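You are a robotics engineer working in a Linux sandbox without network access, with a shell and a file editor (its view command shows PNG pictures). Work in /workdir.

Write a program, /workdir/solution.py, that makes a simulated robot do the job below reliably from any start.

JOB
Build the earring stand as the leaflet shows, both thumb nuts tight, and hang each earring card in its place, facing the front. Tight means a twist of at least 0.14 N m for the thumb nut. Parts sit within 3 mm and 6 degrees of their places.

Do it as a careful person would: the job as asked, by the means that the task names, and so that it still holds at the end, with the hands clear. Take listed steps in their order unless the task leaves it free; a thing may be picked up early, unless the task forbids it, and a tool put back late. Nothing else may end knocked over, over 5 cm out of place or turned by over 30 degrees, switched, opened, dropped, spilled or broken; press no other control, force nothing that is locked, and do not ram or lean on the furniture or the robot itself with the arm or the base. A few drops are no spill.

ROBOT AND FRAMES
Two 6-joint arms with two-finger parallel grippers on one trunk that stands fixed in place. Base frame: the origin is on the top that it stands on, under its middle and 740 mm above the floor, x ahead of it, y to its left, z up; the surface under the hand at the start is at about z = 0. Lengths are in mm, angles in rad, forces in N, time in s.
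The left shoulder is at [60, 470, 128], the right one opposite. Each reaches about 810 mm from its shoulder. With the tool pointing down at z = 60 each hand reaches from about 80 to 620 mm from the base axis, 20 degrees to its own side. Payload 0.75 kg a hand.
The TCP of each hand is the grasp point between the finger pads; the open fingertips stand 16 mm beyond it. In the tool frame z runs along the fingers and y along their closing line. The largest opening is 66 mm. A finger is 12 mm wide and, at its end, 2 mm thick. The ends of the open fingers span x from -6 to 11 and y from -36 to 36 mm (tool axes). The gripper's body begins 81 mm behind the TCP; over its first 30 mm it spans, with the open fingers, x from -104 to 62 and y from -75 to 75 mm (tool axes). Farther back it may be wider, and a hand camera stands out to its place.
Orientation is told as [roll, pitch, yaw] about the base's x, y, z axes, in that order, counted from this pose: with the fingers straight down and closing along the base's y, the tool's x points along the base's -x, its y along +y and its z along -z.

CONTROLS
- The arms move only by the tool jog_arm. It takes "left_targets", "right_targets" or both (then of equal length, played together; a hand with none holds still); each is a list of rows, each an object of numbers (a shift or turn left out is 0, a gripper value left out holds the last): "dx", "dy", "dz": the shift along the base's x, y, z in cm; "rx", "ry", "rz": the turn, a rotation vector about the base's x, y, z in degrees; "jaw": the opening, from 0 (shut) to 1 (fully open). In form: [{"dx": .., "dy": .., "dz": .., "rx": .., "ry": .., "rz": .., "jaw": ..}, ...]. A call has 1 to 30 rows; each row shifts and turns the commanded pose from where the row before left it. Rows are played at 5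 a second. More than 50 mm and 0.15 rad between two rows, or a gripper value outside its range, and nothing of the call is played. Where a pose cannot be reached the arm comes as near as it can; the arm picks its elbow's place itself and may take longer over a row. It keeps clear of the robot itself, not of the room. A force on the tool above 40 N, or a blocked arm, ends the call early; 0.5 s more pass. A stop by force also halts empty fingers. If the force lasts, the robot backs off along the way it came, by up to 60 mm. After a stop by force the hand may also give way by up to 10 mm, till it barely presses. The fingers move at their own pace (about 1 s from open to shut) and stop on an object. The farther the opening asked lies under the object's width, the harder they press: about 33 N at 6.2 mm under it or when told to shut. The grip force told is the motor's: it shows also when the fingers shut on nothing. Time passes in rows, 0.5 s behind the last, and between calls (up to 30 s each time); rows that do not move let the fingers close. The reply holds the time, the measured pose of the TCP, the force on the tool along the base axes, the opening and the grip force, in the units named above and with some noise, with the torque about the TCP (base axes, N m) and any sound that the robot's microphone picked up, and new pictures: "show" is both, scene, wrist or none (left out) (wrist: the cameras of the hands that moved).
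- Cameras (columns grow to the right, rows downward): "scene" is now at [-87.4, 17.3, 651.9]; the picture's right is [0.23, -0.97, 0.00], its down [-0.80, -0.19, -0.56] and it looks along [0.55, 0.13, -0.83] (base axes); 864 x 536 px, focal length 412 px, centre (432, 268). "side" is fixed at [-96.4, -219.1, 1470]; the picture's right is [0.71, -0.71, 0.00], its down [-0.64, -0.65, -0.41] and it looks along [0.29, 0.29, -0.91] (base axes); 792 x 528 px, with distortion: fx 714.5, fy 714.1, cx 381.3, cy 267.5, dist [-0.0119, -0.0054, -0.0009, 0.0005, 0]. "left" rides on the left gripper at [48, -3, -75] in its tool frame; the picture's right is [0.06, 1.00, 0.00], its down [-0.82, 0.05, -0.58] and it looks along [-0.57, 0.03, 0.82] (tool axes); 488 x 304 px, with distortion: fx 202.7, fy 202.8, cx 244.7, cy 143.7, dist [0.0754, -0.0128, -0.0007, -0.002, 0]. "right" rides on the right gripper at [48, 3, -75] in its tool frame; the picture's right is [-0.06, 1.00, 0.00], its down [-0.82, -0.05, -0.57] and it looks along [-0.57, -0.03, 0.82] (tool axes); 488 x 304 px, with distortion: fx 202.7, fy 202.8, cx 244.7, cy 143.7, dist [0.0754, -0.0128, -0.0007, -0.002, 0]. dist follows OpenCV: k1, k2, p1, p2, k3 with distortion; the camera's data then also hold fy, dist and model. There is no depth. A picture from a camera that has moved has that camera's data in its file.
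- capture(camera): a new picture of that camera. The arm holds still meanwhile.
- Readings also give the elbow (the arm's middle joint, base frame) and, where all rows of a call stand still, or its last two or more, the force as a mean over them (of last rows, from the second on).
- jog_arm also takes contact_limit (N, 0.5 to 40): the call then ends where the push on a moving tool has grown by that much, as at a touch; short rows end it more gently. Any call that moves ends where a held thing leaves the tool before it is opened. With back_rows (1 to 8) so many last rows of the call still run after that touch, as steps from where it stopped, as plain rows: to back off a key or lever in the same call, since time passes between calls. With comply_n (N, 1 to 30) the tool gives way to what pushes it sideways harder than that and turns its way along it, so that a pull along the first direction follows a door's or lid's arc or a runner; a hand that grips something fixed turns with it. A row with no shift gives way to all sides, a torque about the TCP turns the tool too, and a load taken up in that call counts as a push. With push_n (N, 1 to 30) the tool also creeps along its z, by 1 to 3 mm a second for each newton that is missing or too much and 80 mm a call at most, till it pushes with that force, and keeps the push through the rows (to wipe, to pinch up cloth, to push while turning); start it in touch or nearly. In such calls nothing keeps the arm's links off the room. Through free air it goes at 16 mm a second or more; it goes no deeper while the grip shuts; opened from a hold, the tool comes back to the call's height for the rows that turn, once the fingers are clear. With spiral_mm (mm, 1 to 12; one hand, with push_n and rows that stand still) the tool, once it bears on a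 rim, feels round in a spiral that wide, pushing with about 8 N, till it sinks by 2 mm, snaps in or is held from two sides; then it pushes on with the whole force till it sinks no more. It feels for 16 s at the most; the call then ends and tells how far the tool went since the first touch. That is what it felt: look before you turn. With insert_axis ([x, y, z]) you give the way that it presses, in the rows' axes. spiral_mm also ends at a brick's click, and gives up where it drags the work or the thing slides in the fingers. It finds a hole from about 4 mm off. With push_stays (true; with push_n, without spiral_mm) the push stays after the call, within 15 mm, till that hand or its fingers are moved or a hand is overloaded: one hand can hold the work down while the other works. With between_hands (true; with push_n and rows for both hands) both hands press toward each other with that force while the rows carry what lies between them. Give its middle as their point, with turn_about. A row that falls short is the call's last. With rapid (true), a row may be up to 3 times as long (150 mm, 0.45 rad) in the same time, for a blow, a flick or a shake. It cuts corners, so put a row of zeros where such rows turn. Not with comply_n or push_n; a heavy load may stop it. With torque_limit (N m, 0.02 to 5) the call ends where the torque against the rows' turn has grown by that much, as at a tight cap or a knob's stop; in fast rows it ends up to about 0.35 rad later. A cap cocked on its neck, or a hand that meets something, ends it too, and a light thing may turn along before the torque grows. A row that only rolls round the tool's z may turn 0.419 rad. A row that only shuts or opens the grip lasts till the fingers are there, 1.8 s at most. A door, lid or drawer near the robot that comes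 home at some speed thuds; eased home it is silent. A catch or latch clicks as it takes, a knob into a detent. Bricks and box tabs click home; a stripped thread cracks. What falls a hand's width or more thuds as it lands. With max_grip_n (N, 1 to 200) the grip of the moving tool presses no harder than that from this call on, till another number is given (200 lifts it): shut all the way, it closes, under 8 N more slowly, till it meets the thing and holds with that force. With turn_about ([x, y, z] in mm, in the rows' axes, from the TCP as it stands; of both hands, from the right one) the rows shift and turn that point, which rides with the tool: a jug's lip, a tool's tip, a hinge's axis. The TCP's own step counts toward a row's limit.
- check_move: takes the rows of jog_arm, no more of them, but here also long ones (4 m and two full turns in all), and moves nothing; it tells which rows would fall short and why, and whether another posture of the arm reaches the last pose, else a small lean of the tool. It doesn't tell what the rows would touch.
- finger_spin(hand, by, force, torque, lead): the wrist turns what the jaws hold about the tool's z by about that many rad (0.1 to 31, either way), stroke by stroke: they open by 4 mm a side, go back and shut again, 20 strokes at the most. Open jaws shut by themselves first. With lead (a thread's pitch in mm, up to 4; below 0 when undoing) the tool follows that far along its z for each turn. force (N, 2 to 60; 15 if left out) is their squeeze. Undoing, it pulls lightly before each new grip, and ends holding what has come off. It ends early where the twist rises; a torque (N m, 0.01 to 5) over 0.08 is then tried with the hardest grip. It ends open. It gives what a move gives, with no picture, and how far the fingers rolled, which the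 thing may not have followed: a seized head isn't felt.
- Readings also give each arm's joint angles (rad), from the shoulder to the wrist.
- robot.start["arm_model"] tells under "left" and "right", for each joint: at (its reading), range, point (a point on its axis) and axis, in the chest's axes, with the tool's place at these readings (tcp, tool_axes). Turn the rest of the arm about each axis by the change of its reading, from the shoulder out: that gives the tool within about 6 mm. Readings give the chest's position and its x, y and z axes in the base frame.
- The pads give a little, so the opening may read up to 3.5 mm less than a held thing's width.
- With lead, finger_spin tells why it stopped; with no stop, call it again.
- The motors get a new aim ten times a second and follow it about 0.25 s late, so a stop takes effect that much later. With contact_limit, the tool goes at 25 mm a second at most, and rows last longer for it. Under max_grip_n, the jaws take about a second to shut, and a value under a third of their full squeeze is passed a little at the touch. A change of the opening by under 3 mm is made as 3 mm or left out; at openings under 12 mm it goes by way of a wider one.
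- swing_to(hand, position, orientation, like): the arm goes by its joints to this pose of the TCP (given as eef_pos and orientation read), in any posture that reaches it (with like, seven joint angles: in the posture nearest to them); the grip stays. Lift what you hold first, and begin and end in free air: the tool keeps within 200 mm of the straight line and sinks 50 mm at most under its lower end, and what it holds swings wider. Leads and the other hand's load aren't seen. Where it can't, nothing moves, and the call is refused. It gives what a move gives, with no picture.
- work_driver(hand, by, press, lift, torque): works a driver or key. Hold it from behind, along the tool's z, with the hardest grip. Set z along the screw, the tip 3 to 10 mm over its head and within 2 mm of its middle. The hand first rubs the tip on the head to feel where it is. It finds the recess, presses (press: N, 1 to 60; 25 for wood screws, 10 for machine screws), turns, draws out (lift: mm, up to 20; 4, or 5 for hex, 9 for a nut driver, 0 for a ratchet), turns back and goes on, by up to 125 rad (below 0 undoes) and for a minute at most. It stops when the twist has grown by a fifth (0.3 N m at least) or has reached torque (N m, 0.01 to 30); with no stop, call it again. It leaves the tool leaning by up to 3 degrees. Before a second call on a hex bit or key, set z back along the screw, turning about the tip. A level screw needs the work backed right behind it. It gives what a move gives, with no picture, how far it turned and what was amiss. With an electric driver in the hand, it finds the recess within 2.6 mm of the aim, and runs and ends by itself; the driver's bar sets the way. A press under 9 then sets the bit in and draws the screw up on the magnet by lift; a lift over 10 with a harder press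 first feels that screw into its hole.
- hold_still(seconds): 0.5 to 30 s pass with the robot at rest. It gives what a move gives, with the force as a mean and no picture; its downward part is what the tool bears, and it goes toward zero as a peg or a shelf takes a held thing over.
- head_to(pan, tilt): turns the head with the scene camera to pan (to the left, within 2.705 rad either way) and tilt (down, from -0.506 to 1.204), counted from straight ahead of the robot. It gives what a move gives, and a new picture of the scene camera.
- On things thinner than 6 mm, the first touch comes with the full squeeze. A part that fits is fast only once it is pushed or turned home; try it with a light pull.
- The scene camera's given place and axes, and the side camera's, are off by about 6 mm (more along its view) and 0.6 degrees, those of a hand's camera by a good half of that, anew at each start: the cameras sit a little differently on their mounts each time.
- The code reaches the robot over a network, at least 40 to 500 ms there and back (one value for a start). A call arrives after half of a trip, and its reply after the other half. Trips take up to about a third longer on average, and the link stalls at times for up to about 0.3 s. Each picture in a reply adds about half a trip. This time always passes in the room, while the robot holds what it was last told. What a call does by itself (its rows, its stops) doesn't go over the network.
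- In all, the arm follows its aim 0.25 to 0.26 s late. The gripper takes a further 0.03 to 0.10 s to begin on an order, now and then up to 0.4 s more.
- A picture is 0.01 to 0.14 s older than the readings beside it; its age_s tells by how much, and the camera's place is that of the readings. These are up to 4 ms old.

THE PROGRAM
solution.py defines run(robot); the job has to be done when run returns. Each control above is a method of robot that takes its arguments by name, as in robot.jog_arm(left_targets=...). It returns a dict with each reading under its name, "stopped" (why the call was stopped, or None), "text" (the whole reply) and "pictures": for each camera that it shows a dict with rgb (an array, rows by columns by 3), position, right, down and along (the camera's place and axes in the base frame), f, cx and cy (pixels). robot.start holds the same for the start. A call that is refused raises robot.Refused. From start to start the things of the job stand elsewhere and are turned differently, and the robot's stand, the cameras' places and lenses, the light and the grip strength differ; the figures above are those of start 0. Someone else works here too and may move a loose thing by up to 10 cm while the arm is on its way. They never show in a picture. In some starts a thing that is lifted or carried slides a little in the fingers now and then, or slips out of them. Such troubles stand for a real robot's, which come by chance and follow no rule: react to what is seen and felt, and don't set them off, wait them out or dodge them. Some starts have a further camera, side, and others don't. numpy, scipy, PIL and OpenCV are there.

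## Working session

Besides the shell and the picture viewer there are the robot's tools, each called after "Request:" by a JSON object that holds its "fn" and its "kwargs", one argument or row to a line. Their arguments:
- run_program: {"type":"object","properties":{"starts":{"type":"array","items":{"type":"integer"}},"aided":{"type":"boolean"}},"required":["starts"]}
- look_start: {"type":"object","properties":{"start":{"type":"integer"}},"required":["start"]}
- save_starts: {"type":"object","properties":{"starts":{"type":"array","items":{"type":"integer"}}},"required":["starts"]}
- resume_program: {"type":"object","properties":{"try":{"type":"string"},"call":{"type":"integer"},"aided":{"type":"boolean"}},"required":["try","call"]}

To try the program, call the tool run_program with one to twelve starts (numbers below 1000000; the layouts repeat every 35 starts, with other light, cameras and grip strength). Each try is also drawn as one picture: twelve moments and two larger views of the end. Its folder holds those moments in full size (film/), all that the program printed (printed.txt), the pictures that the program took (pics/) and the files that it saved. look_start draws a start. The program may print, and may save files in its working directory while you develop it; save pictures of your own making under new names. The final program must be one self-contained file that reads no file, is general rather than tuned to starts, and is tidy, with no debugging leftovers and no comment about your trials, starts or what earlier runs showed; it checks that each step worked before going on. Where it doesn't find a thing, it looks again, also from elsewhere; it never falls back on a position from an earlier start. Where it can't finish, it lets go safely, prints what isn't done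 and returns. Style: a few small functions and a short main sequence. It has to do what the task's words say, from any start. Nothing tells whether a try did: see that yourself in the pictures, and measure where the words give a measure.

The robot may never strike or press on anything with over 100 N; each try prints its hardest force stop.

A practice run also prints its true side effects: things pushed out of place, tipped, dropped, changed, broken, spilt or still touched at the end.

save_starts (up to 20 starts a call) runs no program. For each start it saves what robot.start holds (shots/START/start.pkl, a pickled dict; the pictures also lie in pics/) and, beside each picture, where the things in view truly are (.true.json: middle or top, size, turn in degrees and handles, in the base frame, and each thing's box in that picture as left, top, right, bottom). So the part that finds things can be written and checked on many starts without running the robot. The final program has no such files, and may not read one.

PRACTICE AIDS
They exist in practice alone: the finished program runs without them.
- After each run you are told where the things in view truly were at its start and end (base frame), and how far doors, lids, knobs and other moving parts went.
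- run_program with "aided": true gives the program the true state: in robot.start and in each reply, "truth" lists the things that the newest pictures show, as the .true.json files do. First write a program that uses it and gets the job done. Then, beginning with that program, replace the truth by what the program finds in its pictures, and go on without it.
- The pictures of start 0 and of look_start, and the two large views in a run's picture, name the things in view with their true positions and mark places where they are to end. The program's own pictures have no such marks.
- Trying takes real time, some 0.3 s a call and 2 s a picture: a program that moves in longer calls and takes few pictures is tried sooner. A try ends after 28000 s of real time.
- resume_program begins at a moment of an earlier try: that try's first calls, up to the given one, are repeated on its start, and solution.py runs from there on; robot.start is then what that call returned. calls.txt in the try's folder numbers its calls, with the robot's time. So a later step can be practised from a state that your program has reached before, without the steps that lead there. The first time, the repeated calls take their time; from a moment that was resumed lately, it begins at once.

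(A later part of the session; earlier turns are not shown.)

```bash
cd /workdir && cat src/a_geom.py src/b_parts.py src/c_view.py src/c_wsearch.py
```

```text
from contextlib import suppress
from functools import cached_property, lru_cache
from itertools import product

import cv2
import numpy as np
from numpy.linalg import inv, norm
from scipy.spatial import KDTree
from scipy.spatial.transform import Rotation


# ---------------------------------------------------------------- poses (4x4, mm)

def pose(at=(0, 0, 0), rpy=(0, 0, 0)):
    m = np.eye(4)
    m[:3, :3] = Rotation.from_euler("xyz", rpy, degrees=True).as_matrix()
    m[:3, 3] = at
    return m


def from_vec(v):
    m = np.eye(4)
    m[:3, :3] = Rotation.from_rotvec(v[3:]).as_matrix()
    m[:3, 3] = v[:3]
    return m


def to_vec(m):
    return np.r_[m[:3, 3], Rotation.from_matrix(m[:3, :3]).as_rotvec()]


def place(m, points):
    return np.asarray(points, float) @ m[:3, :3].T + m[:3, 3]


def adjoint(m):
    """Carries a small motion (shift, turn) from the frame m into its parent frame."""
    r = m[:3, :3]
    return np.block([[r, np.cross(m[:3, 3], r.T).T], [np.zeros((3, 3)), r]])


def spread(mm, deg):
    """Covariance of a small motion with these standard deviations."""
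    return np.diag(np.r_[np.broadcast_to(mm, 3), np.radians(np.broadcast_to(deg, 3))] ** 2)


def moved(cov, m):
    return adjoint(m) @ cov @ adjoint(m).T


def unit(v):
    return v / np.maximum(norm(v, axis=-1, keepdims=True), 1e-9)


# ---------------------------------------------------------------- shapes

class Shape:
    """Flat faces (corners, normal, colour) and edges (two ends, the normals of both sides)."""

    def __init__(self, faces=(), edges=()):
        self.faces, self.edges = list(faces), list(edges)

    def __add__(self, other):
        return Shape(self.faces + other.faces, self.edges + other.edges)

    def at(self, m):
        r = m[:3, :3]
        return Shape([(place(m, p), r @ n, c) for p, n, c in self.faces],
                     [np.r_[place(m, e[:2]), e[2:] @ r.T] for e in self.edges])

    @cached_property
    def points(self):
        """Points on the surface, about 4 mm apart."""
        lines = []
        for p, _, _ in self.faces:
            lines += list(np.linspace(p[:2], p[:1:-1], int(norm(p[2] - p[1]) / 4) + 2) if len(p) == 4
                          else zip(p, np.roll(p, -1, 0)))
        points = np.concatenate([np.linspace(a, b, int(norm(b - a) / 4) + 2) for a, b in lines])
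        return points[np.unique(np.round(points / 1.5), axis=0, return_index=True)[1]]

    @cached_property
    def middle(self):
        return (self.points.min(0) + self.points.max(0)) / 2


def loft(lower, upper, colour):
    """The solid between two flat outlines with matching corners."""
    a, b = np.array(lower, float), np.array(upper, float)
    up = unit(np.cross(a, np.roll(a, -1, 0)).sum(0))
    if up @ (b - a).sum(0) < 0:
        a, b, up = a[::-1], b[::-1], -up
    a2, b2 = np.roll(a, -1, 0), np.roll(b, -1, 0)
    out = unit(np.cross(b2 - a, b - a2))
    faces, edges = [(a, -up, colour), (b, up, colour)], []
    for i, n in enumerate(out):
        faces.append((np.array([a[i], a2[i], b2[i], b[i]]), n, colour))
        edges += [np.array([a[i], a2[i], n, -up]), np.array([b[i], b2[i], n, up]),
                  np.array([a[i], b[i], n, out[i - 1]])]
    return Shape(faces, edges)


def plate(outline, axis, lo, hi, colour):
    return loft(np.insert(np.array(outline, float), axis, lo, 1),
                np.insert(np.array(outline, float), axis, hi, 1), colour)


def rectangle(x0, x1, y0, y1):
    return [(x0, y0), (x1, y0), (x1, y1), (x0, y1)]


def circle(x, y, r, n=16):
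    t = np.arange(n) * 2 * np.pi / n
    return np.c_[x + r * np.cos(t), y + r * np.sin(t)]


def box(x0, x1, y0, y1, z0, z1, colour):
    return plate(rectangle(x0, x1, y0, y1), 2, z0, z1, colour)


def patch(outline, z, colour):
    """A hole or mark in a level face."""
    p, up = np.insert(np.array(outline, float), 2, z + 0.05, 1), np.array([0, 0, 1.])
    return Shape([(p, up, colour)], [np.array([a, b, up, 0 * up]) for a, b in zip(p, np.roll(p, -1, 0))])


# ---------------------------------------------------------------- the parts (mm)
# Stand frame: x to the right and y to the back as seen from the front, z up from the table.

NEAR = 12
TABLE, WALNUT, BIRCH, STEEL = (200, 170, 110), (102, 80, 60), (200, 165, 105), (150, 150, 150)
HOLE, RUBBER, MASK, BRASS = (30, 22, 18), (35, 35, 35), (4, 4, 4), (200, 160, 50)
SHADE, PAPER, MIRROR = (90, 68, 40), (235, 235, 235), (165, 128, 52)
CARD_COLOURS = {"black": ((58, 56, 52), (60, 75, 150), (125, 120, 110)),  # the card, its stones and its leaves
                "cream": ((235, 225, 180), (75, 115, 60), (135, 105, 40)),
                "teal": ((60, 140, 130), (210, 120, 60), (150, 85, 50)),
                "pink": ((230, 152, 150), (215, 200, 160), (145, 110, 40))}
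TOP, SIDE_X, STUD_Y, STUD_TOP, FOOT = 16, 85, -72, 33, 8
NOTCHES = [(-24, 62), (14, 90), (52, 118), (78, 146)]  # (y, height) on a side: three rails, the sign


def notch(at, level, half, depth, chamfer):
    c = np.sign(depth) * chamfer
    return [(at - half - chamfer, level), (at - half, level + c), (at - half, level + depth),
            (at + half, level + depth), (at + half, level + c), (at + half + chamfer, level)]


def base_shape():
    shape = box(-104, 104, -90, 90, 0, TOP, WALNUT)
    for x in (-SIDE_X, SIDE_X):
        shape += patch(rectangle(x - 3.45, x + 3.45, 23.5, 64.5), TOP, HOLE)
        shape += plate(circle(x, STUD_Y, 2.55), 2, TOP, STUD_TOP, STEEL)
    return shape


def side_shape():
    outline = [(-56, 0)]
    for y, z in NOTCHES:
        outline += [(y - 12 if z < 140 else 68, z), *notch(y, z, 1.87, -8, 0.8), (min(y + 12, 87), z)]
    outline += [(87, 0), (64, 0), (64, -10), (24, -10), (24, 0)]
    return (plate(outline, 0, -3, 3, BIRCH) + box(-11, 11, -83, -50, 0, FOOT, BIRCH)
            + patch(circle(0, STUD_Y, 3), FOOT, HOLE))


def bar_shape(height, colour):
    outline = [(-98, 0), *notch(-SIDE_X, 0, 3.5, 6, 2.3), *notch(SIDE_X, 0, 3.5, 6, 2.3), (98, 0)]
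    return plate(outline + [(98, height), (-98, height)], 1, -1.5, 1.5, colour)


def rack_shape():
    shape = box(-56, 128, -108, 92, 0, 16, BIRCH)
    for y in (-66, 50):
        for x0, x1 in ((26, 34), (38, 60), (64, 86), (90, 112), (116, 124)):
            shape += box(x0, x1, y - 4, y + 4, 16, 29.5, BIRCH)
    for x in (-40, 0):
        shape += patch(rectangle(x - 3.45, x + 3.45, 21.5, 62.5), 16, HOLE) + box(x - 2, x + 2, -76, -72, 16, 23, STEEL)
    return shape


def card_shape(colour):
    """The origin is under the middle of the hook, where the rail's top comes."""
    outline = [(-3.95, -48.4), (-2.35, -48.4), (-2.35, 0), (2.35, 0), (2.35, -6), (4.2, -10), (5.2, -9.5),
               (3.95, -6), (3.95, 1.6), (-3.95, 1.6)]
    paper, stone, leaf = CARD_COLOURS[colour]
    earrings = Shape()
    for x in (-8.3, 8.3):
        earrings += patch(circle(x, -9.8, 4.4, 8), 5.2, stone)
        earrings += patch([(x, -14.5), (x - 4.3, -18), (x - 4.3, -24), (x, -31), (x + 4.3, -24), (x + 4.3, -18)], 5, leaf)
    return plate(outline, 0, -18, 18, paper) + earrings.at(pose(rpy=(90, 0, 0)))


def tray_shape():
    shape = box(-78, 78, -80, 80, 0, 18, BIRCH)
    for y in (-56, 0, 56):
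        shape += patch(rectangle(-78, 78, y - 2.4, y + 2.4), 18, SHADE)
    return shape


@lru_cache(64)
def fingers(width, colour=MASK):
    """Both fingers in the tool frame: all of them as a mask, or their tapered ends to be fitted."""
    rings = [(-0.9, 9.1, 0.07, 1.3, 15.3), (-17.4, 18.7, 4.7, 22.4, -32), (-26, 27, 7, 28, -56), (-22, 22, 5, 28, -80)]
    shape = Shape()
    for sign in (-1, 1):
        ends = [[(x, sign * (y + width / 2), r[4]) for x, y in rectangle(*r[:4])] for r in rings]
        for lower, upper in zip(ends, ends[1:] if colour == MASK else ends[1:2]):
            shape += loft(lower, upper, colour)
    shape.edges = [e for e in shape.edges if e[:2, 2].max() > 0
                   and not any(p[0] > 15 and abs(p[1]) < width / 2 + 10 for p in e[:2])]
    return shape


def hand_points(width):
    return np.r_[fingers(width).points, PALM.points]


PALM = (box(-40, 40, -75, 75, -90, -81, MASK) + box(-104, -40, -38, 38, -90, -81, MASK)
        + box(30, 66, -24, 24, -70, -60, MASK))
BASE, SIDE, RACK = base_shape(), side_shape(), rack_shape()
TRAY, CARDS = tray_shape(), {colour: card_shape(colour) for colour in CARD_COLOURS}
NUT_FAR = plate(circle(0, 0, 10.5, 24), 2, 3.5, 12, BRASS) + patch(circle(0, 0, 2.75), 12, HOLE)
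NUT = Shape(plate(circle(0, 0, 11, 24), 2, 4, 12.8, MIRROR).faces) + patch(circle(0, 0, 10.9, 24), 13, MIRROR)
WHOLE_NUT = (plate(circle(0, 0, 10.9, 24), 2, 4, 13, MIRROR) + plate(circle(0, 0, 5.5), 2, 0, 4, MIRROR)
             + patch(circle(0, 0, 2.6), 13, HOLE) + patch(circle(0, 0, 2.6), 0, HOLE).at(pose(rpy=(180, 0, 0))))
LEAFLET = box(-205, 205, 0, 1.5, 0, 310, PAPER).at(pose(rpy=(-33, 0, 0)))
RAIL, SIGN = bar_shape(20, BIRCH), bar_shape(46, WALNUT)


# ---------------------------------------------------------------- pictures

class View:
    """A picture without lens distortion, in which shapes can be drawn and fitted."""

    def __init__(self, picture):
        self.focal = np.array([picture["f"], picture.get("fy", picture["f"])])
        self.centre = np.array([picture["cx"], picture["cy"]])
        k = np.diag([*self.focal, 1.])
        k[:2, 2] = self.centre
        self.size = np.array(picture["rgb"].shape[1::-1])
        maps = cv2.initUndistortRectifyMap(k, np.array(picture.get("dist", np.zeros(5)), float), None, k,
                                           tuple(self.size), cv2.CV_32FC1)
        self.rgb = cv2.remap(picture["rgb"], *maps, cv2.INTER_CUBIC, borderMode=cv2.BORDER_REPLICATE)
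        self.valid = ((maps[0] > 2) & (maps[0] < self.size[0] - 3) & (maps[1] > 2) & (maps[1] < self.size[1] - 3))
        self.light = self.rgb.astype(np.float32) + 18
        u, _, v = np.linalg.svd(np.c_[picture["right"], picture["down"], picture["along"]])
        self.pose = np.eye(4)
        self.pose[:3, :3], self.pose[:3, 3] = u @ v, picture["position"]

    def pixels(self, points):
        return points[..., :2] / np.maximum(points[..., 2:], 1e-3) * self.focal + self.centre

    def rays(self, uv):
        xy = (np.asarray(uv, float) - self.centre) / self.focal
        return np.concatenate([xy, np.ones_like(xy[..., :1])], -1)

    def sample(self, image, uv):
        uv = uv.astype(np.float32)
        return cv2.remap(image, uv[..., 0], uv[..., 1], cv2.INTER_LINEAR, borderMode=cv2.BORDER_REPLICATE)

    def lookup(self, image, uv):
        u, v = np.moveaxis(np.clip(np.rint(uv), 0, self.size - 1).astype(int), -1, 0)
        return image[v, u]

    def draw(self, bodies):
        """For (shape, pose in the camera frame) pairs: the face seen in each pixel, and for each
        face its body, its plane (dotted with a ray it gives 1 / depth) and its expected log colour."""
        w, h = self.size
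        face, near = np.zeros((h, w), int), np.zeros((h, w), np.float32)
        body, planes, colours = [-1], [np.zeros(3)], [TABLE]
        xs, ys = (np.arange(w) - self.centre[0]) / self.focal[0], (np.arange(h) - self.centre[1]) / self.focal[1]
        for k, (shape, m) in enumerate(bodies):
            for corners, normal, colour in shape.faces:
                n = m[:3, :3] @ normal
                corners = place(m, corners)
                offset = n @ corners[0]
                if offset > -1e-3 or corners[:, 2].max() < NEAR:
                    continue
                uv = self.pixels(clip_near(corners))
                (x0, y0), (x1, y1) = np.clip([uv.min(0), uv.max(0) + 2], 0, self.size).astype(int)
                if x1 <= x0 or y1 <= y0:
                    continue
                inside = np.zeros((y1 - y0, x1 - x0), np.uint8)
                cv2.fillPoly(inside, [np.rint((uv - (x0, y0)) * 16).astype(np.int32)], 1, shift=4)
                plane = n / offset
                here = plane[0] * xs[x0:x1] + plane[1] * ys[y0:y1, None] + plane[2]
                here = np.minimum(here, 1 / max(corners[:, 2].min(), NEAR))
                front = (inside > 0) & (here > near[y0:y1, x0:x1])
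                near[y0:y1, x0:x1][front], face[y0:y1, x0:x1][front] = here[front], len(body)
                body.append(k)
                planes.append(plane)
                colours.append(np.array(colour) * (0.62 + 0.38 * (self.pose[2, :3] @ n)))
        return face, np.array(body), np.array(planes), np.log(np.array(colours) + 18)

    def edge_points(self, shape, m, drawing, step=5.):
        """Points on the shape's visible edges, with their direction in the picture and expected contrast."""
        face, body, planes, colours = drawing
        e = np.array(shape.edges)
        eye = inv(m)[:3, 3] - e[:, 0]
        front = np.einsum("eij,ej->ei", e[:, 2:], eye) > 0
        crease = (e[:, 2] * e[:, 3]).sum(1) < 0.87
        e = e[front.any(1) & (crease | ~front.all(1))]
        count = np.ceil(norm(e[:, 1] - e[:, 0], axis=1) / 0.5).astype(int)
        which = np.repeat(np.arange(len(e)), count)
        share = np.concatenate([(np.arange(n) + 0.5) / n for n in count])[:, None]
        along = e[which, 1] - e[which, 0]
        points = e[which, 0] + share * along
        q = place(m, points)
        uv = self.pixels(q)
        run = self.pixels(place(m, points + along / count[which, None])) - uv
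        seen = (q[:, 2] > NEAR) & self.lookup(self.valid, uv)
        length = np.cumsum(norm(run, axis=1) * seen) // step
        keep = np.flatnonzero(seen & (np.diff(length, prepend=0) > 0))
        points, q, uv, tangent = points[keep], q[keep], uv[keep], unit(run[keep])
        normal = tangent[:, ::-1] * (-1, 1)
        sides = [self.lookup(face, uv + s * 1.6 * normal) for s in (-1, 1)]
        hidden = (planes[self.lookup(face, uv)] * q).sum(1) > 1.02
        hidden &= np.any([(planes[s] * q).sum(1) > 1.02 for s in sides], 0)
        alike = (norm(planes[sides[0]] - planes[sides[1]], axis=1) < 1e-6) & (
            colours[sides[0]] == colours[sides[1]]).all(1)
        masked = cv2.dilate((colours[:, 0] < np.log(MASK[0] + 18.5))[face].astype(np.uint8), np.ones((7, 7)))
        ok = ~hidden & ~alike & (self.lookup(masked, uv) == 0)
        return points[ok], normal[ok], (colours[sides[1]] - colours[sides[0]])[ok]

    def edge_strength(self, uv, normal, contrast, reach):
        """Across each point, in half pixels: how strongly the picture steps as expected (0 to 1)."""
        across = np.arange(-2 * reach - 1, 2 * reach + 2)[None, :, None] / 2 * normal[:, None]
        tangent = normal[:, None, ::-1] * (1, -1)
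        strip = np.mean([self.sample(self.light, uv[:, None] + across + t * tangent) for t in range(-2, 3)], 0)
        step, rise = np.log(strip[:, 2:] / strip[:, :-2]), norm(strip[:, 2:] - strip[:, :-2], axis=2)
        size = norm(step, axis=2)
        agree = np.einsum("nkc,nc->nk", step, unit(contrast)) / np.maximum(size, 1e-6)
        trust = np.where(agree > -0.2, 1, 1 - np.clip(norm(contrast, axis=1, keepdims=True) / 0.5 - 0.3, 0, 0.8))
        left, mid, right = rise[:, :-2], rise[:, 1:-1], rise[:, 2:]
        peak = np.pad((mid >= left) & (mid > right), ((0, 0), (1, 1)))
        fine = np.pad(0.5 * (left - right) / np.minimum(left - 2 * mid + right, -1e-6), ((0, 0), (1, 1)))
        strength = peak * trust * (trust * size) ** 2 / ((trust * size) ** 2 + 0.07 ** 2)
        return strength, (np.arange(size.shape[1]) + np.clip(fine, -1, 1)) / 2 - reach

    def slopes(self, m, points, normal):
        """Pixels that each point moves across its edge for a small motion of its body."""
        q = place(m, points)
        g = normal * self.focal / q[:, 2:]
        g = np.c_[g, -(g * q[:, :2]).sum(1) / q[:, 2]] @ m[:3, :3]
        return np.c_[g, np.cross(points, g)]


def clip_near(corners):
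    if corners[:, 2].min() >= NEAR:
        return corners
    out = []
    for a, b in zip(corners, np.roll(corners, -1, 0)):
        if a[2] >= NEAR:
            out.append(a)
        if (a[2] >= NEAR) != (b[2] >= NEAR):
            out.append(a + (b - a) * (NEAR - a[2]) / (b[2] - a[2]))
    return np.array(out)


def best_motion(strength, where, slopes, cov, offset, search):
    """The small motion that brings most points onto edges; with search, sought over the whole of cov."""
    reach = (strength.shape[1] - 1) / 4
    rows, weight = np.arange(len(slopes)), inv(cov)

    def polish(x, widths):
        for width in widths:
            fit = strength * np.exp(-0.5 * ((where - (slopes @ x)[:, None]) / width) ** 2)
            k = fit.argmax(1)
            w = fit[rows, k] / (fit[rows, k] + 0.2) * 0.6 / width ** 2
            information = slopes.T @ (slopes * w[:, None])
            x = np.linalg.solve(information + weight, slopes.T @ (w * where[rows, k]) - weight @ offset)
        return fit[rows, k].sum() - (x + offset) @ weight @ (x + offset), x, information, fit[rows, k]

    starts = [np.zeros(6)]
    if search:
        rng, root, grid = np.random.default_rng(0), np.linalg.cholesky(cov), np.arange(strength.shape[1]) / 2
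        tries = rng.normal(size=(3000, 6)) * 1.2
        for width, scatter in ((3., 0.4), (1.8, 0.15), (1.2, 0.)):
            kernel = np.exp(-0.5 * ((grid[:, None] - grid) / width) ** 2)
            soft = np.pad(np.tanh(strength @ kernel), ((0, 0), (1, 1))).astype(np.float32)
            soft[:, 1:-1] -= 0.5 * soft[:, 1:-1].mean(1, keepdims=True)
            k = np.clip(np.rint(((tries @ root.T - offset) @ slopes.T + reach) * 2) + 1, 0, soft.shape[1] - 1)
            best = tries[np.argsort((tries ** 2).sum(1) - soft[rows, k.astype(int)].sum(1))[:30]]
            tries = np.repeat(best, 60, 0) + rng.normal(size=(1800, 6)) * scatter
        starts += list(best[::2] @ root.T - offset)
    return max((polish(x, (2, 1.5, 1, 1, 0.8, 0.8)) for x in starts), key=lambda result: result[0])[1:]


class Fit:
    """Moves a shape from its guessed pose in the camera frame onto the edges in a view.
    cov is the doubt of the guess, in the shape's frame; others are bodies that may hide it."""

    def __init__(self, view, shape, guess, cov, others=(), search=True):
        self.pose, self.cov, self.information = guess, cov, np.zeros((6, 6))
        self.count, self.share = 0, 0.
        for wide in (search, False, False):
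            if wide or self.count == 0 or norm(slopes @ x) > 0.7 * np.sqrt(self.count):
                drawing = view.draw([(shape, self.pose), *others])
                points, normal, contrast = view.edge_points(shape, self.pose, drawing)
            self.count = len(points)
            if self.count < 8:
                self.share = 0.
                return
            slopes = view.slopes(self.pose, points, normal)
            doubt = np.sqrt(((slopes @ cov) * slopes).sum(1))
            reach = int(np.clip(3 * np.percentile(doubt, 90), 5, 45)) if wide else 5
            strength, where = view.edge_strength(view.pixels(place(self.pose, points)), normal, contrast, reach)
            x, self.information, match = best_motion(strength, where, slopes, cov,
                                                     to_vec(inv(guess) @ self.pose), wide)
            self.pose = self.pose @ from_vec(x)
        self.points, self.match, self.share = points, match, match.sum() / max(self.count, 16)
        self.cov = inv(self.information + inv(cov))


def edge_maps(view, others):
    """How strongly the picture brightens near each pixel, for 16 directions; and the same for either sense."""
    level = cv2.GaussianBlur(np.log(view.light), (0, 0), 0.7)
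    gx, gy = (cv2.Sobel(level, cv2.CV_32F, *order) / 4 for order in ((1, 0), (0, 1)))
    k = (gx ** 2 + gy ** 2).argmax(2)[..., None]
    gx, gy = (np.take_along_axis(g, k, 2)[..., 0] for g in (gx, gy))
    size = np.hypot(gx, gy) + 1e-6
    strength = size ** 2 / (size ** 2 + 0.12 ** 2) * view.valid * (view.draw(others)[0] == 0)
    maps = []
    for angle in np.arange(16) * np.pi / 8:
        facing = np.clip((gx * np.cos(angle) + gy * np.sin(angle)) / size, 0, 1) ** 8
        near = cv2.blur(cv2.dilate((strength * facing).astype(np.float32), np.ones((3, 3))), (3, 3))
        maps.append(np.pad(near - 0.8 * cv2.blur(near, (21, 21)), 1))
    maps = np.array(maps)
    return np.concatenate([maps, np.maximum(maps[:8], maps[8:])])


def candidates(view, maps, shape, centre, reach, turns):
    """Poses of a shape that stands within reach of the centre, by how well its edges match; the best first."""
    to_view = inv(view.pose)
    step = 2.4 * place(to_view, centre[:3, 3])[2] / view.focal[0]
    shifts = np.stack(np.meshgrid(*[np.arange(-reach, reach + 1, step)] * 2, [0]), -1).reshape(-1, 3)
    in_view, found = (shifts @ to_view[:3, :3].T).astype(np.float32), []
    for turn in turns:
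        m = to_view @ pose(centre[:3, 3], (0, 0, turn)) @ pose(-centre[:3, 3]) @ centre
        points, normal, contrast = view.edge_points(shape, m, view.draw([(shape, m)]), 2.)
        if len(points) < 8:
            continue
        some = np.linspace(0, len(points) - 1, min(len(points), 130)).astype(int)
        rise = contrast[some].mean(1)
        kind = np.rint(np.arctan2(*(normal[some] * np.where(rise < 0, -1, 1)[:, None]).T[::-1]) * 8 / np.pi).astype(int)
        kind = np.where(abs(rise) > 0.45, kind % 16, 16 + kind % 8)
        for fine in (-8, -4, 0, 4, 8) if len(turns) > 1 else (0,):
            m = pose(centre[:3, 3], (0, 0, turn + fine)) @ pose(-centre[:3, 3]) @ centre
            uv = view.pixels(place(to_view @ m, points[some]).astype(np.float32) + in_view[:, None])
            u, v = np.moveaxis(np.clip(uv + 1.5, 0, view.size + 1).astype(int), -1, 0)
            score = maps[kind, v, u].mean(1)
            found += [(score[k], pose(shifts[k]) @ m) for k in np.argsort(-score)[:40]]
    best = []
    for _, m in sorted(found, key=lambda item: -item[0]):
        if all(norm(to_vec(inv(other) @ m) / (15, 15, 15, 1, 1, 0.3)) > 1 for other in best):
            best.append(m)
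            if len(best) == 8:
                break
    return best


def likeness(view, shape, m, others):
    """How well the colours of a shape at this pose, and of the table round it, go with the picture's (-1 to 1)."""
    face, body, _, colours = view.draw([(shape, m), *others])
    own = (body[face] == 0).astype(np.uint8)
    area = (cv2.dilate(own, np.ones((7, 7))) > 0) & (body[face] <= 0) & view.valid
    if area.sum() < 20:
        return 0.
    expected, seen = colours[face[area]], np.log(view.light[area])
    expected, seen = expected - expected.mean(0), seen - seen.mean(0)
    return (expected * seen).sum() / max(norm(expected) * norm(seen), 1e-6)


def find(view, shape, centre, reach, turns, others):
    """The pose of a shape that stands on the table within reach of the centre, or None."""
    best, least = None, 1.0
    for m in candidates(view, edge_maps(view, others), shape, centre, reach, turns)[:3]:
        cov = moved(spread(5, 0.6), inv(m) @ view.pose) + spread((3, 3, 0.1), (0.1, 0.1, 2))
        fit = Fit(view, shape, inv(view.pose) @ m, cov, others)
        score = fit.share + likeness(view, shape, fit.pose, others)
        if score > least:
            least, best = score, view.pose @ fit.pose
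    return best
```

```bash
cd /workdir && cat src/d_arm.py src/e_world.py
```

```text
# ---------------------------------------------------------------- the arm

DOWN = np.diag([-1., 1, -1, 1])
CAMERA = pose((48, -3, -75)) @ from_vec(np.r_[0, 0, 0, np.radians([-28.06, -26.44, 83.61])])
TIP = pose((-4, 0, -15.3))  # from between the fingertips to the TCP
JOINTS = [0, 1, 3, 4, 5, 6]
BANDS = np.radians([0.2, 0.5, 0.4, 0.1, 0.12, 0.25])  # how far each joint stops short of its aim


class Trouble(Exception):
    """A step did not work."""


class Arm:
    """Moves an arm along paths of joint angles. It learns how far the joints sag and lag, and aims ahead by that."""

    def __init__(self, robot, hand):
        self.robot, self.hand = robot, hand
        model = robot.start["arm_model"][hand]
        chest = np.array(robot.start["chest position"])
        self.zero, self.range = np.array(model["at"])[JOINTS], np.array(model["range"])[JOINTS]
        self.axes, self.points = unit(np.array(model["axis"])[JOINTS]), np.array(model["point"])[JOINTS] + chest
        self.home = pose(model["tcp"] + chest)
        self.home[:3, :3] = Rotation.from_matrix(np.array(model["tool_axes"]).T).as_matrix()
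        self.shoulder = self.points[1]
        self.read(robot.start)
        self.lag = np.r_[np.zeros(6), np.radians([1, 0.5]), BANDS]
        self.doubt = np.diag(np.r_[np.zeros(6), np.radians([0.4, 0.3]), BANDS / 3] ** 2)
        self.restart()

    def chain(self, q):
        """The tool's pose at these joint angles, and how it shifts and turns with each of them."""
        r, t, axes, points = np.eye(3), np.zeros(3), [], []
        for axis, point, angle in zip(self.axes, self.points, q - self.zero):
            axes.append(r @ axis)
            points.append(r @ point + t)
            turn = cv2.Rodrigues(axis * angle)[0]
            r, t = r @ turn, t + r @ (point - turn @ point)
        m = np.eye(4)
        m[:3, :3], m[:3, 3] = r @ self.home[:3, :3], r @ self.home[:3, 3] + t
        return m, np.c_[np.cross(axes, m[:3, 3] - np.array(points)), axes].T

    def bearing(self, point):
        return np.arctan2(*(point - self.shoulder)[1::-1])

    def posture(self, tool, q=None):
        """The joint angles for a pose: those nearest to q, or else with the elbow up."""
        if q is None:
            swing = self.bearing(tool[:3, 3])
            q = np.array([swing, 0.3, 1.3, 0, 1.5, swing - turn_about_z(tool @ DOWN)])
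            q[[0, 5]] *= self.axes[0, 2]
        for _ in range(14):
            m, jacobian = self.chain(q)
            step = np.linalg.solve(jacobian, difference(tool, m))
            q = q + step * min(1, 0.5 / max(abs(step).max(), 1e-9))
            if abs(step).max() < 2e-3:
                return np.r_[q[:5], wrap(q[5])]
        raise Trouble("a pose is out of the arm's reach")

    def read(self, reply):
        self.reply, self.width = reply, reply[self.hand + "_grip_width"]
        tool = pose(reply[self.hand + "_eef_pos"], np.degrees(reply[self.hand + "_orientation"])) @ DOWN
        self.q = np.array(reply[self.hand + "_joint angles"])[JOINTS]
        if self.q[2] > 0.3:  # a stretched arm's pose tells little about its joints
            with suppress(Trouble):
                self.q = self.posture(tool, self.q)

    def paced(self, waypoints, speed):
        """Joint angles, row by row, that lead through the waypoints, easing in and out."""
        waypoints = np.array([self.goal, *waypoints])
        places = np.array([self.chain(q)[0][:3, 3] for q in waypoints])
        times = np.maximum(norm(np.diff(places, axis=0), axis=1) / speed, abs(np.diff(waypoints, axis=0)).max(1) / 0.125)
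        times = np.r_[0, np.cumsum(times + 1e-6)]
        count = int(np.ceil(times[-1] + min(times[-1], 2)))
        pace = np.minimum(np.minimum(np.arange(count) + 1, count - np.arange(count)), 3)
        return np.array([np.interp(np.cumsum(pace) / pace.sum() * times[-1], times, j) for j in waypoints.T]).T

    def lags(self, q):
        """What each figure of the lag adds to the joints' aim: an offset of the command, sag and friction."""
        tool, jacobian = self.chain(q)
        axes, sag = np.eye(6), np.zeros((6, 2))
        axes[3:, 3:], sag[1, 0], sag[2, 1] = tool[:3, :3], jacobian[2, 1] / 500, jacobian[2, 2] / 300
        return np.c_[np.linalg.solve(jacobian, axes), sag, np.diag(self.way)]

    def restart(self):
        """At first, and after a stop, the arm is aimed about where it is."""
        self.goal, self.way, self.missed = self.q, np.zeros(6), np.zeros(6)
        self.lag[:6], self.doubt[:6], self.doubt[:, :6] = 0, 0, 0
        self.doubt[:6, :6] = spread(2.5, 0.7)
        self.command = self.chain(self.q + self.lags(self.q) @ self.lag)[0]

    def rows(self, path, nudge=0):
        """The rows that take the arm's goal along a path."""
        rows = []
        for q in path:
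            moving = abs(q - self.goal) > 8e-4
            self.goal, self.way = np.where(moving, q, self.goal), np.where(moving, np.sign(q - self.goal), self.way)
            before, self.command = self.command, self.chain(self.goal + self.lags(self.goal) @ self.lag + nudge)[0]
            step = difference(self.command, before)
            parts = int(max(norm(step[:3]) / 49, norm(step[3:]) / 0.148)) + 1
            rows += [row(step / parts) for _ in range(parts)]
        return rows

    def roll(self, angle, rate):
        """The rows that turn the last joint alone to this angle, by rate degrees each."""
        turn = self.chain(self.goal + self.lags(self.goal)[:, 6:] @ self.lag[6:])[1][3:, 5] * (angle - self.goal[5])
        self.command[:3, :3] = Rotation.from_rotvec(turn).as_matrix() @ self.command[:3, :3]
        self.goal, count = np.r_[self.goal[:5], angle], int(norm(turn) / np.radians(rate)) + 1
        return [row(np.r_[0, 0, 0, turn / count]) for _ in range(count)]

    def relax(self):
        """The rows that leave the arm resting where it is, pulling in no direction."""
        self.goal, self.way = self.q, np.zeros(6)
        return self.rows([self.q])

    def send(self, rows, **options):
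        """Plays rows; tells whether they ran to their end."""
        rows = rows + [{}]
        for k in range(0, len(rows), 30):
            self.read(self.robot.jog_arm(**{self.hand + "_targets": rows[k:k + 30]}, **options))
            if self.reply["stopped"] or "out of reach" in self.reply["text"]:
                self.restart()
                return False
        return True

    def follow(self, path, jaw=None, pressing=False, nudge=0):
        """Plays a path. When pressing, the aim stays beyond where the tool has come to rest."""
        start, rows = self.q, self.rows(path, nudge) or [{}]
        if jaw is not None:
            rows[len(rows) // 2].update(opening(jaw))
        if not self.send(rows):
            raise Trouble("a move was cut short: " + (self.reply["stopped"] or "out of reach"))
        if not pressing:
            self.missed, h = wrap(self.goal - self.q), self.lags(self.goal)
            noise = np.where(abs(self.q - start) > 0.01, 0.0035, 0.01) + np.maximum(abs(self.missed) - 0.02, 0)
            gain = self.doubt @ h.T @ inv(h @ self.doubt @ h.T + np.diag(noise ** 2))
            self.lag, self.doubt = self.lag + gain @ (self.missed + nudge), self.doubt - gain @ h @ self.doubt
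            self.doubt[:6, :6] += spread(0.15, 0.03)
            self.goal = self.q

    def swing(self, tool, like):
        """Goes by the joints to a pose, in a posture like the given one."""
        turns = Rotation.from_matrix((tool @ DOWN)[:3, :3]).as_euler("xyz")
        self.read(self.robot.swing_to(hand=self.hand, position=tool[:3, 3].tolist(), orientation=turns.tolist(),
                                      like=np.insert(self.posture(tool, like), 2, 0).tolist()))
        self.restart()

    def grip(self, width, force=200):
        self.send([opening(width)], max_grip_n=force)

    def twist(self):
        """The torque against a clockwise turn of the fingers."""
        return -self.chain(self.q)[0][:3, 2] @ self.reply[self.hand + "_torque"]


def row(step):
    return dict(zip(("dx", "dy", "dz", "rx", "ry", "rz"), np.r_[step[:3] / 10, np.degrees(step[3:])].tolist()))


def opening(width):
    return {"jaw": min(width / 66, 1.)}


def difference(a, b):
    """The shift and the turn, along the base's axes, that take pose b to pose a."""
    return np.r_[a[:3, 3] - b[:3, 3], Rotation.from_matrix(a[:3, :3] @ b[:3, :3].T).as_rotvec()]


def turn_about_z(m):
    return np.arctan2(m[1, 0], m[0, 0])


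def upright(m):
    return pose(m[:3, 3], (0, 0, np.degrees(turn_about_z(m))))


def tilt(m):
    """By how many degrees a pose's z axis leans."""
    return np.degrees(np.arccos(np.clip(m[2, 2], -1, 1)))


def wrap(angle):
    return (angle + np.pi) % (2 * np.pi) - np.pi


def hand_at(tips, yaw=0, pitch=0, roll=0):
    """The tool's pose with the fingertips at a point, pointing down; at yaw 0 its camera is on the -x side."""
    return pose(tips, (roll, pitch, yaw)) @ DOWN @ TIP


def raised(m, height):
    return pose((0, 0, height)) @ m


# ---------------------------------------------------------------- where things are

class World:
    """A Kalman filter over the errors of the arm's readings, the hand camera's mount and the places of
    the frames that hold the parts. Every fit in a hand picture refines all of them."""

    OFFSET, FLEX, SHIFT, MOUNT, PLAY = slice(0, 6), slice(6, 8), slice(8, 11), slice(11, 17), slice(17, 26)
    FLAT = ("stand", "rack", "tray")  # these lie on the table; the right hand and a stray part may be turned any way
    FRAMES = {name: slice(26 + 6 * k, 32 + 6 * k) for k, name in enumerate(FLAT + ("vise", "stray"))}
    PLAY_SIZE = np.r_[np.radians([0.1, 0.1, 0.15, 0.4, 0.3, 0.2]), 0.5, 0.5, 0.7]

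    def __init__(self, arm):
        self.arm, self.x, self.seen_at, self.origins = arm, np.zeros(56), arm.q, {}
        self.cov = np.diag(np.r_[np.radians([1.5, 1.5, 2, 2, 3, 3, 0.5, 0.5]), [2] * 3, [3] * 3,
                                 np.radians([0.5] * 3), self.PLAY_SIZE, [0] * 30] ** 2)

    def put(self, name, m, mm, deg):
        s = self.FRAMES[name]
        self.origins[name] = raised(upright(m), -m[2, 3]) if name in self.FLAT else m
        self.x[s], self.cov[s], self.cov[:, s] = 0, 0, 0
        self.loosen(name, mm, deg)

    def loosen(self, name, mm, deg):
        s = self.FRAMES[name]
        self.cov[s, s] += spread((mm, mm, 0), (0, 0, deg)) if name in self.FLAT else spread(mm, deg)

    def error(self, q, x):
        flex = np.r_[0, x[self.FLEX] * (np.sin(q[1]), np.sin(q[1] + q[2]) - 1), 0, 0, 0]
        return x[self.OFFSET] + x[self.PLAY][:6] + flex

    def shift(self, x):
        return pose(x[self.SHIFT] + x[self.PLAY][6:])

    def tool_at(self, q, x=None):
        x = self.x if x is None else x
        return self.shift(x) @ self.arm.chain(q + self.error(q, x))[0]

    def joints(self, tool):
        """What the joints read when the tool truly is at this pose."""
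        q = self.arm.posture(inv(self.shift(self.x)) @ tool)
        q -= self.error(q - self.error(q, self.x), self.x)
        if q[2] < 0.36 or (q[:5] < self.arm.range[:5, 0]).any() or (q[:5] > self.arm.range[:5, 1] - 0.02).any():
            raise Trouble("a pose is out of the arm's reach")
        return np.r_[q[:5], wrap(q[5])]

    def where(self, name="tool", x=None):
        x = self.x if x is None else x
        if name == "table":
            return np.eye(4)
        if name in self.FRAMES:
            return self.origins[name] @ from_vec(x[self.FRAMES[name]])
        tool = self.tool_at(self.arm.q, x)
        return tool if name == "tool" else tool @ from_vec(x[self.MOUNT]) @ CAMERA

    def seen(self, name, x=None):
        return inv(self.where("camera", x)) @ self.where(name, x)

    def forget_play(self):
        keep = np.ones(len(self.x))
        keep[self.PLAY] = 0.97 * np.exp(-abs(self.arm.q - self.seen_at).max() / 0.4)
        self.x, self.cov, self.seen_at = self.x * keep, self.cov * np.outer(keep, keep), self.arm.q
        self.cov[self.PLAY, self.PLAY] += np.diag((1 - keep[self.PLAY] ** 2) * self.PLAY_SIZE ** 2)

    def doubt(self, name):
        guess = self.seen(name)
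        h = np.array([to_vec(inv(guess) @ self.seen(name, self.x + d)) for d in np.eye(len(self.x)) * 1e-5]).T * 1e5
        return guess, h, h @ self.cov @ h.T + spread(0.1, 0.04)

    def observe(self, view, name, shape, others, least):
        guess, h, cov = self.doubt(name)
        fit = Fit(view, shape, guess, cov, others)
        if fit.share >= least:
            gain = self.cov @ h.T @ inv(cov)
            self.x = self.x + gain @ to_vec(inv(guess) @ fit.pose)
            self.cov = self.cov - gain @ (cov - fit.cov) @ gain.T
        return fit.share
```

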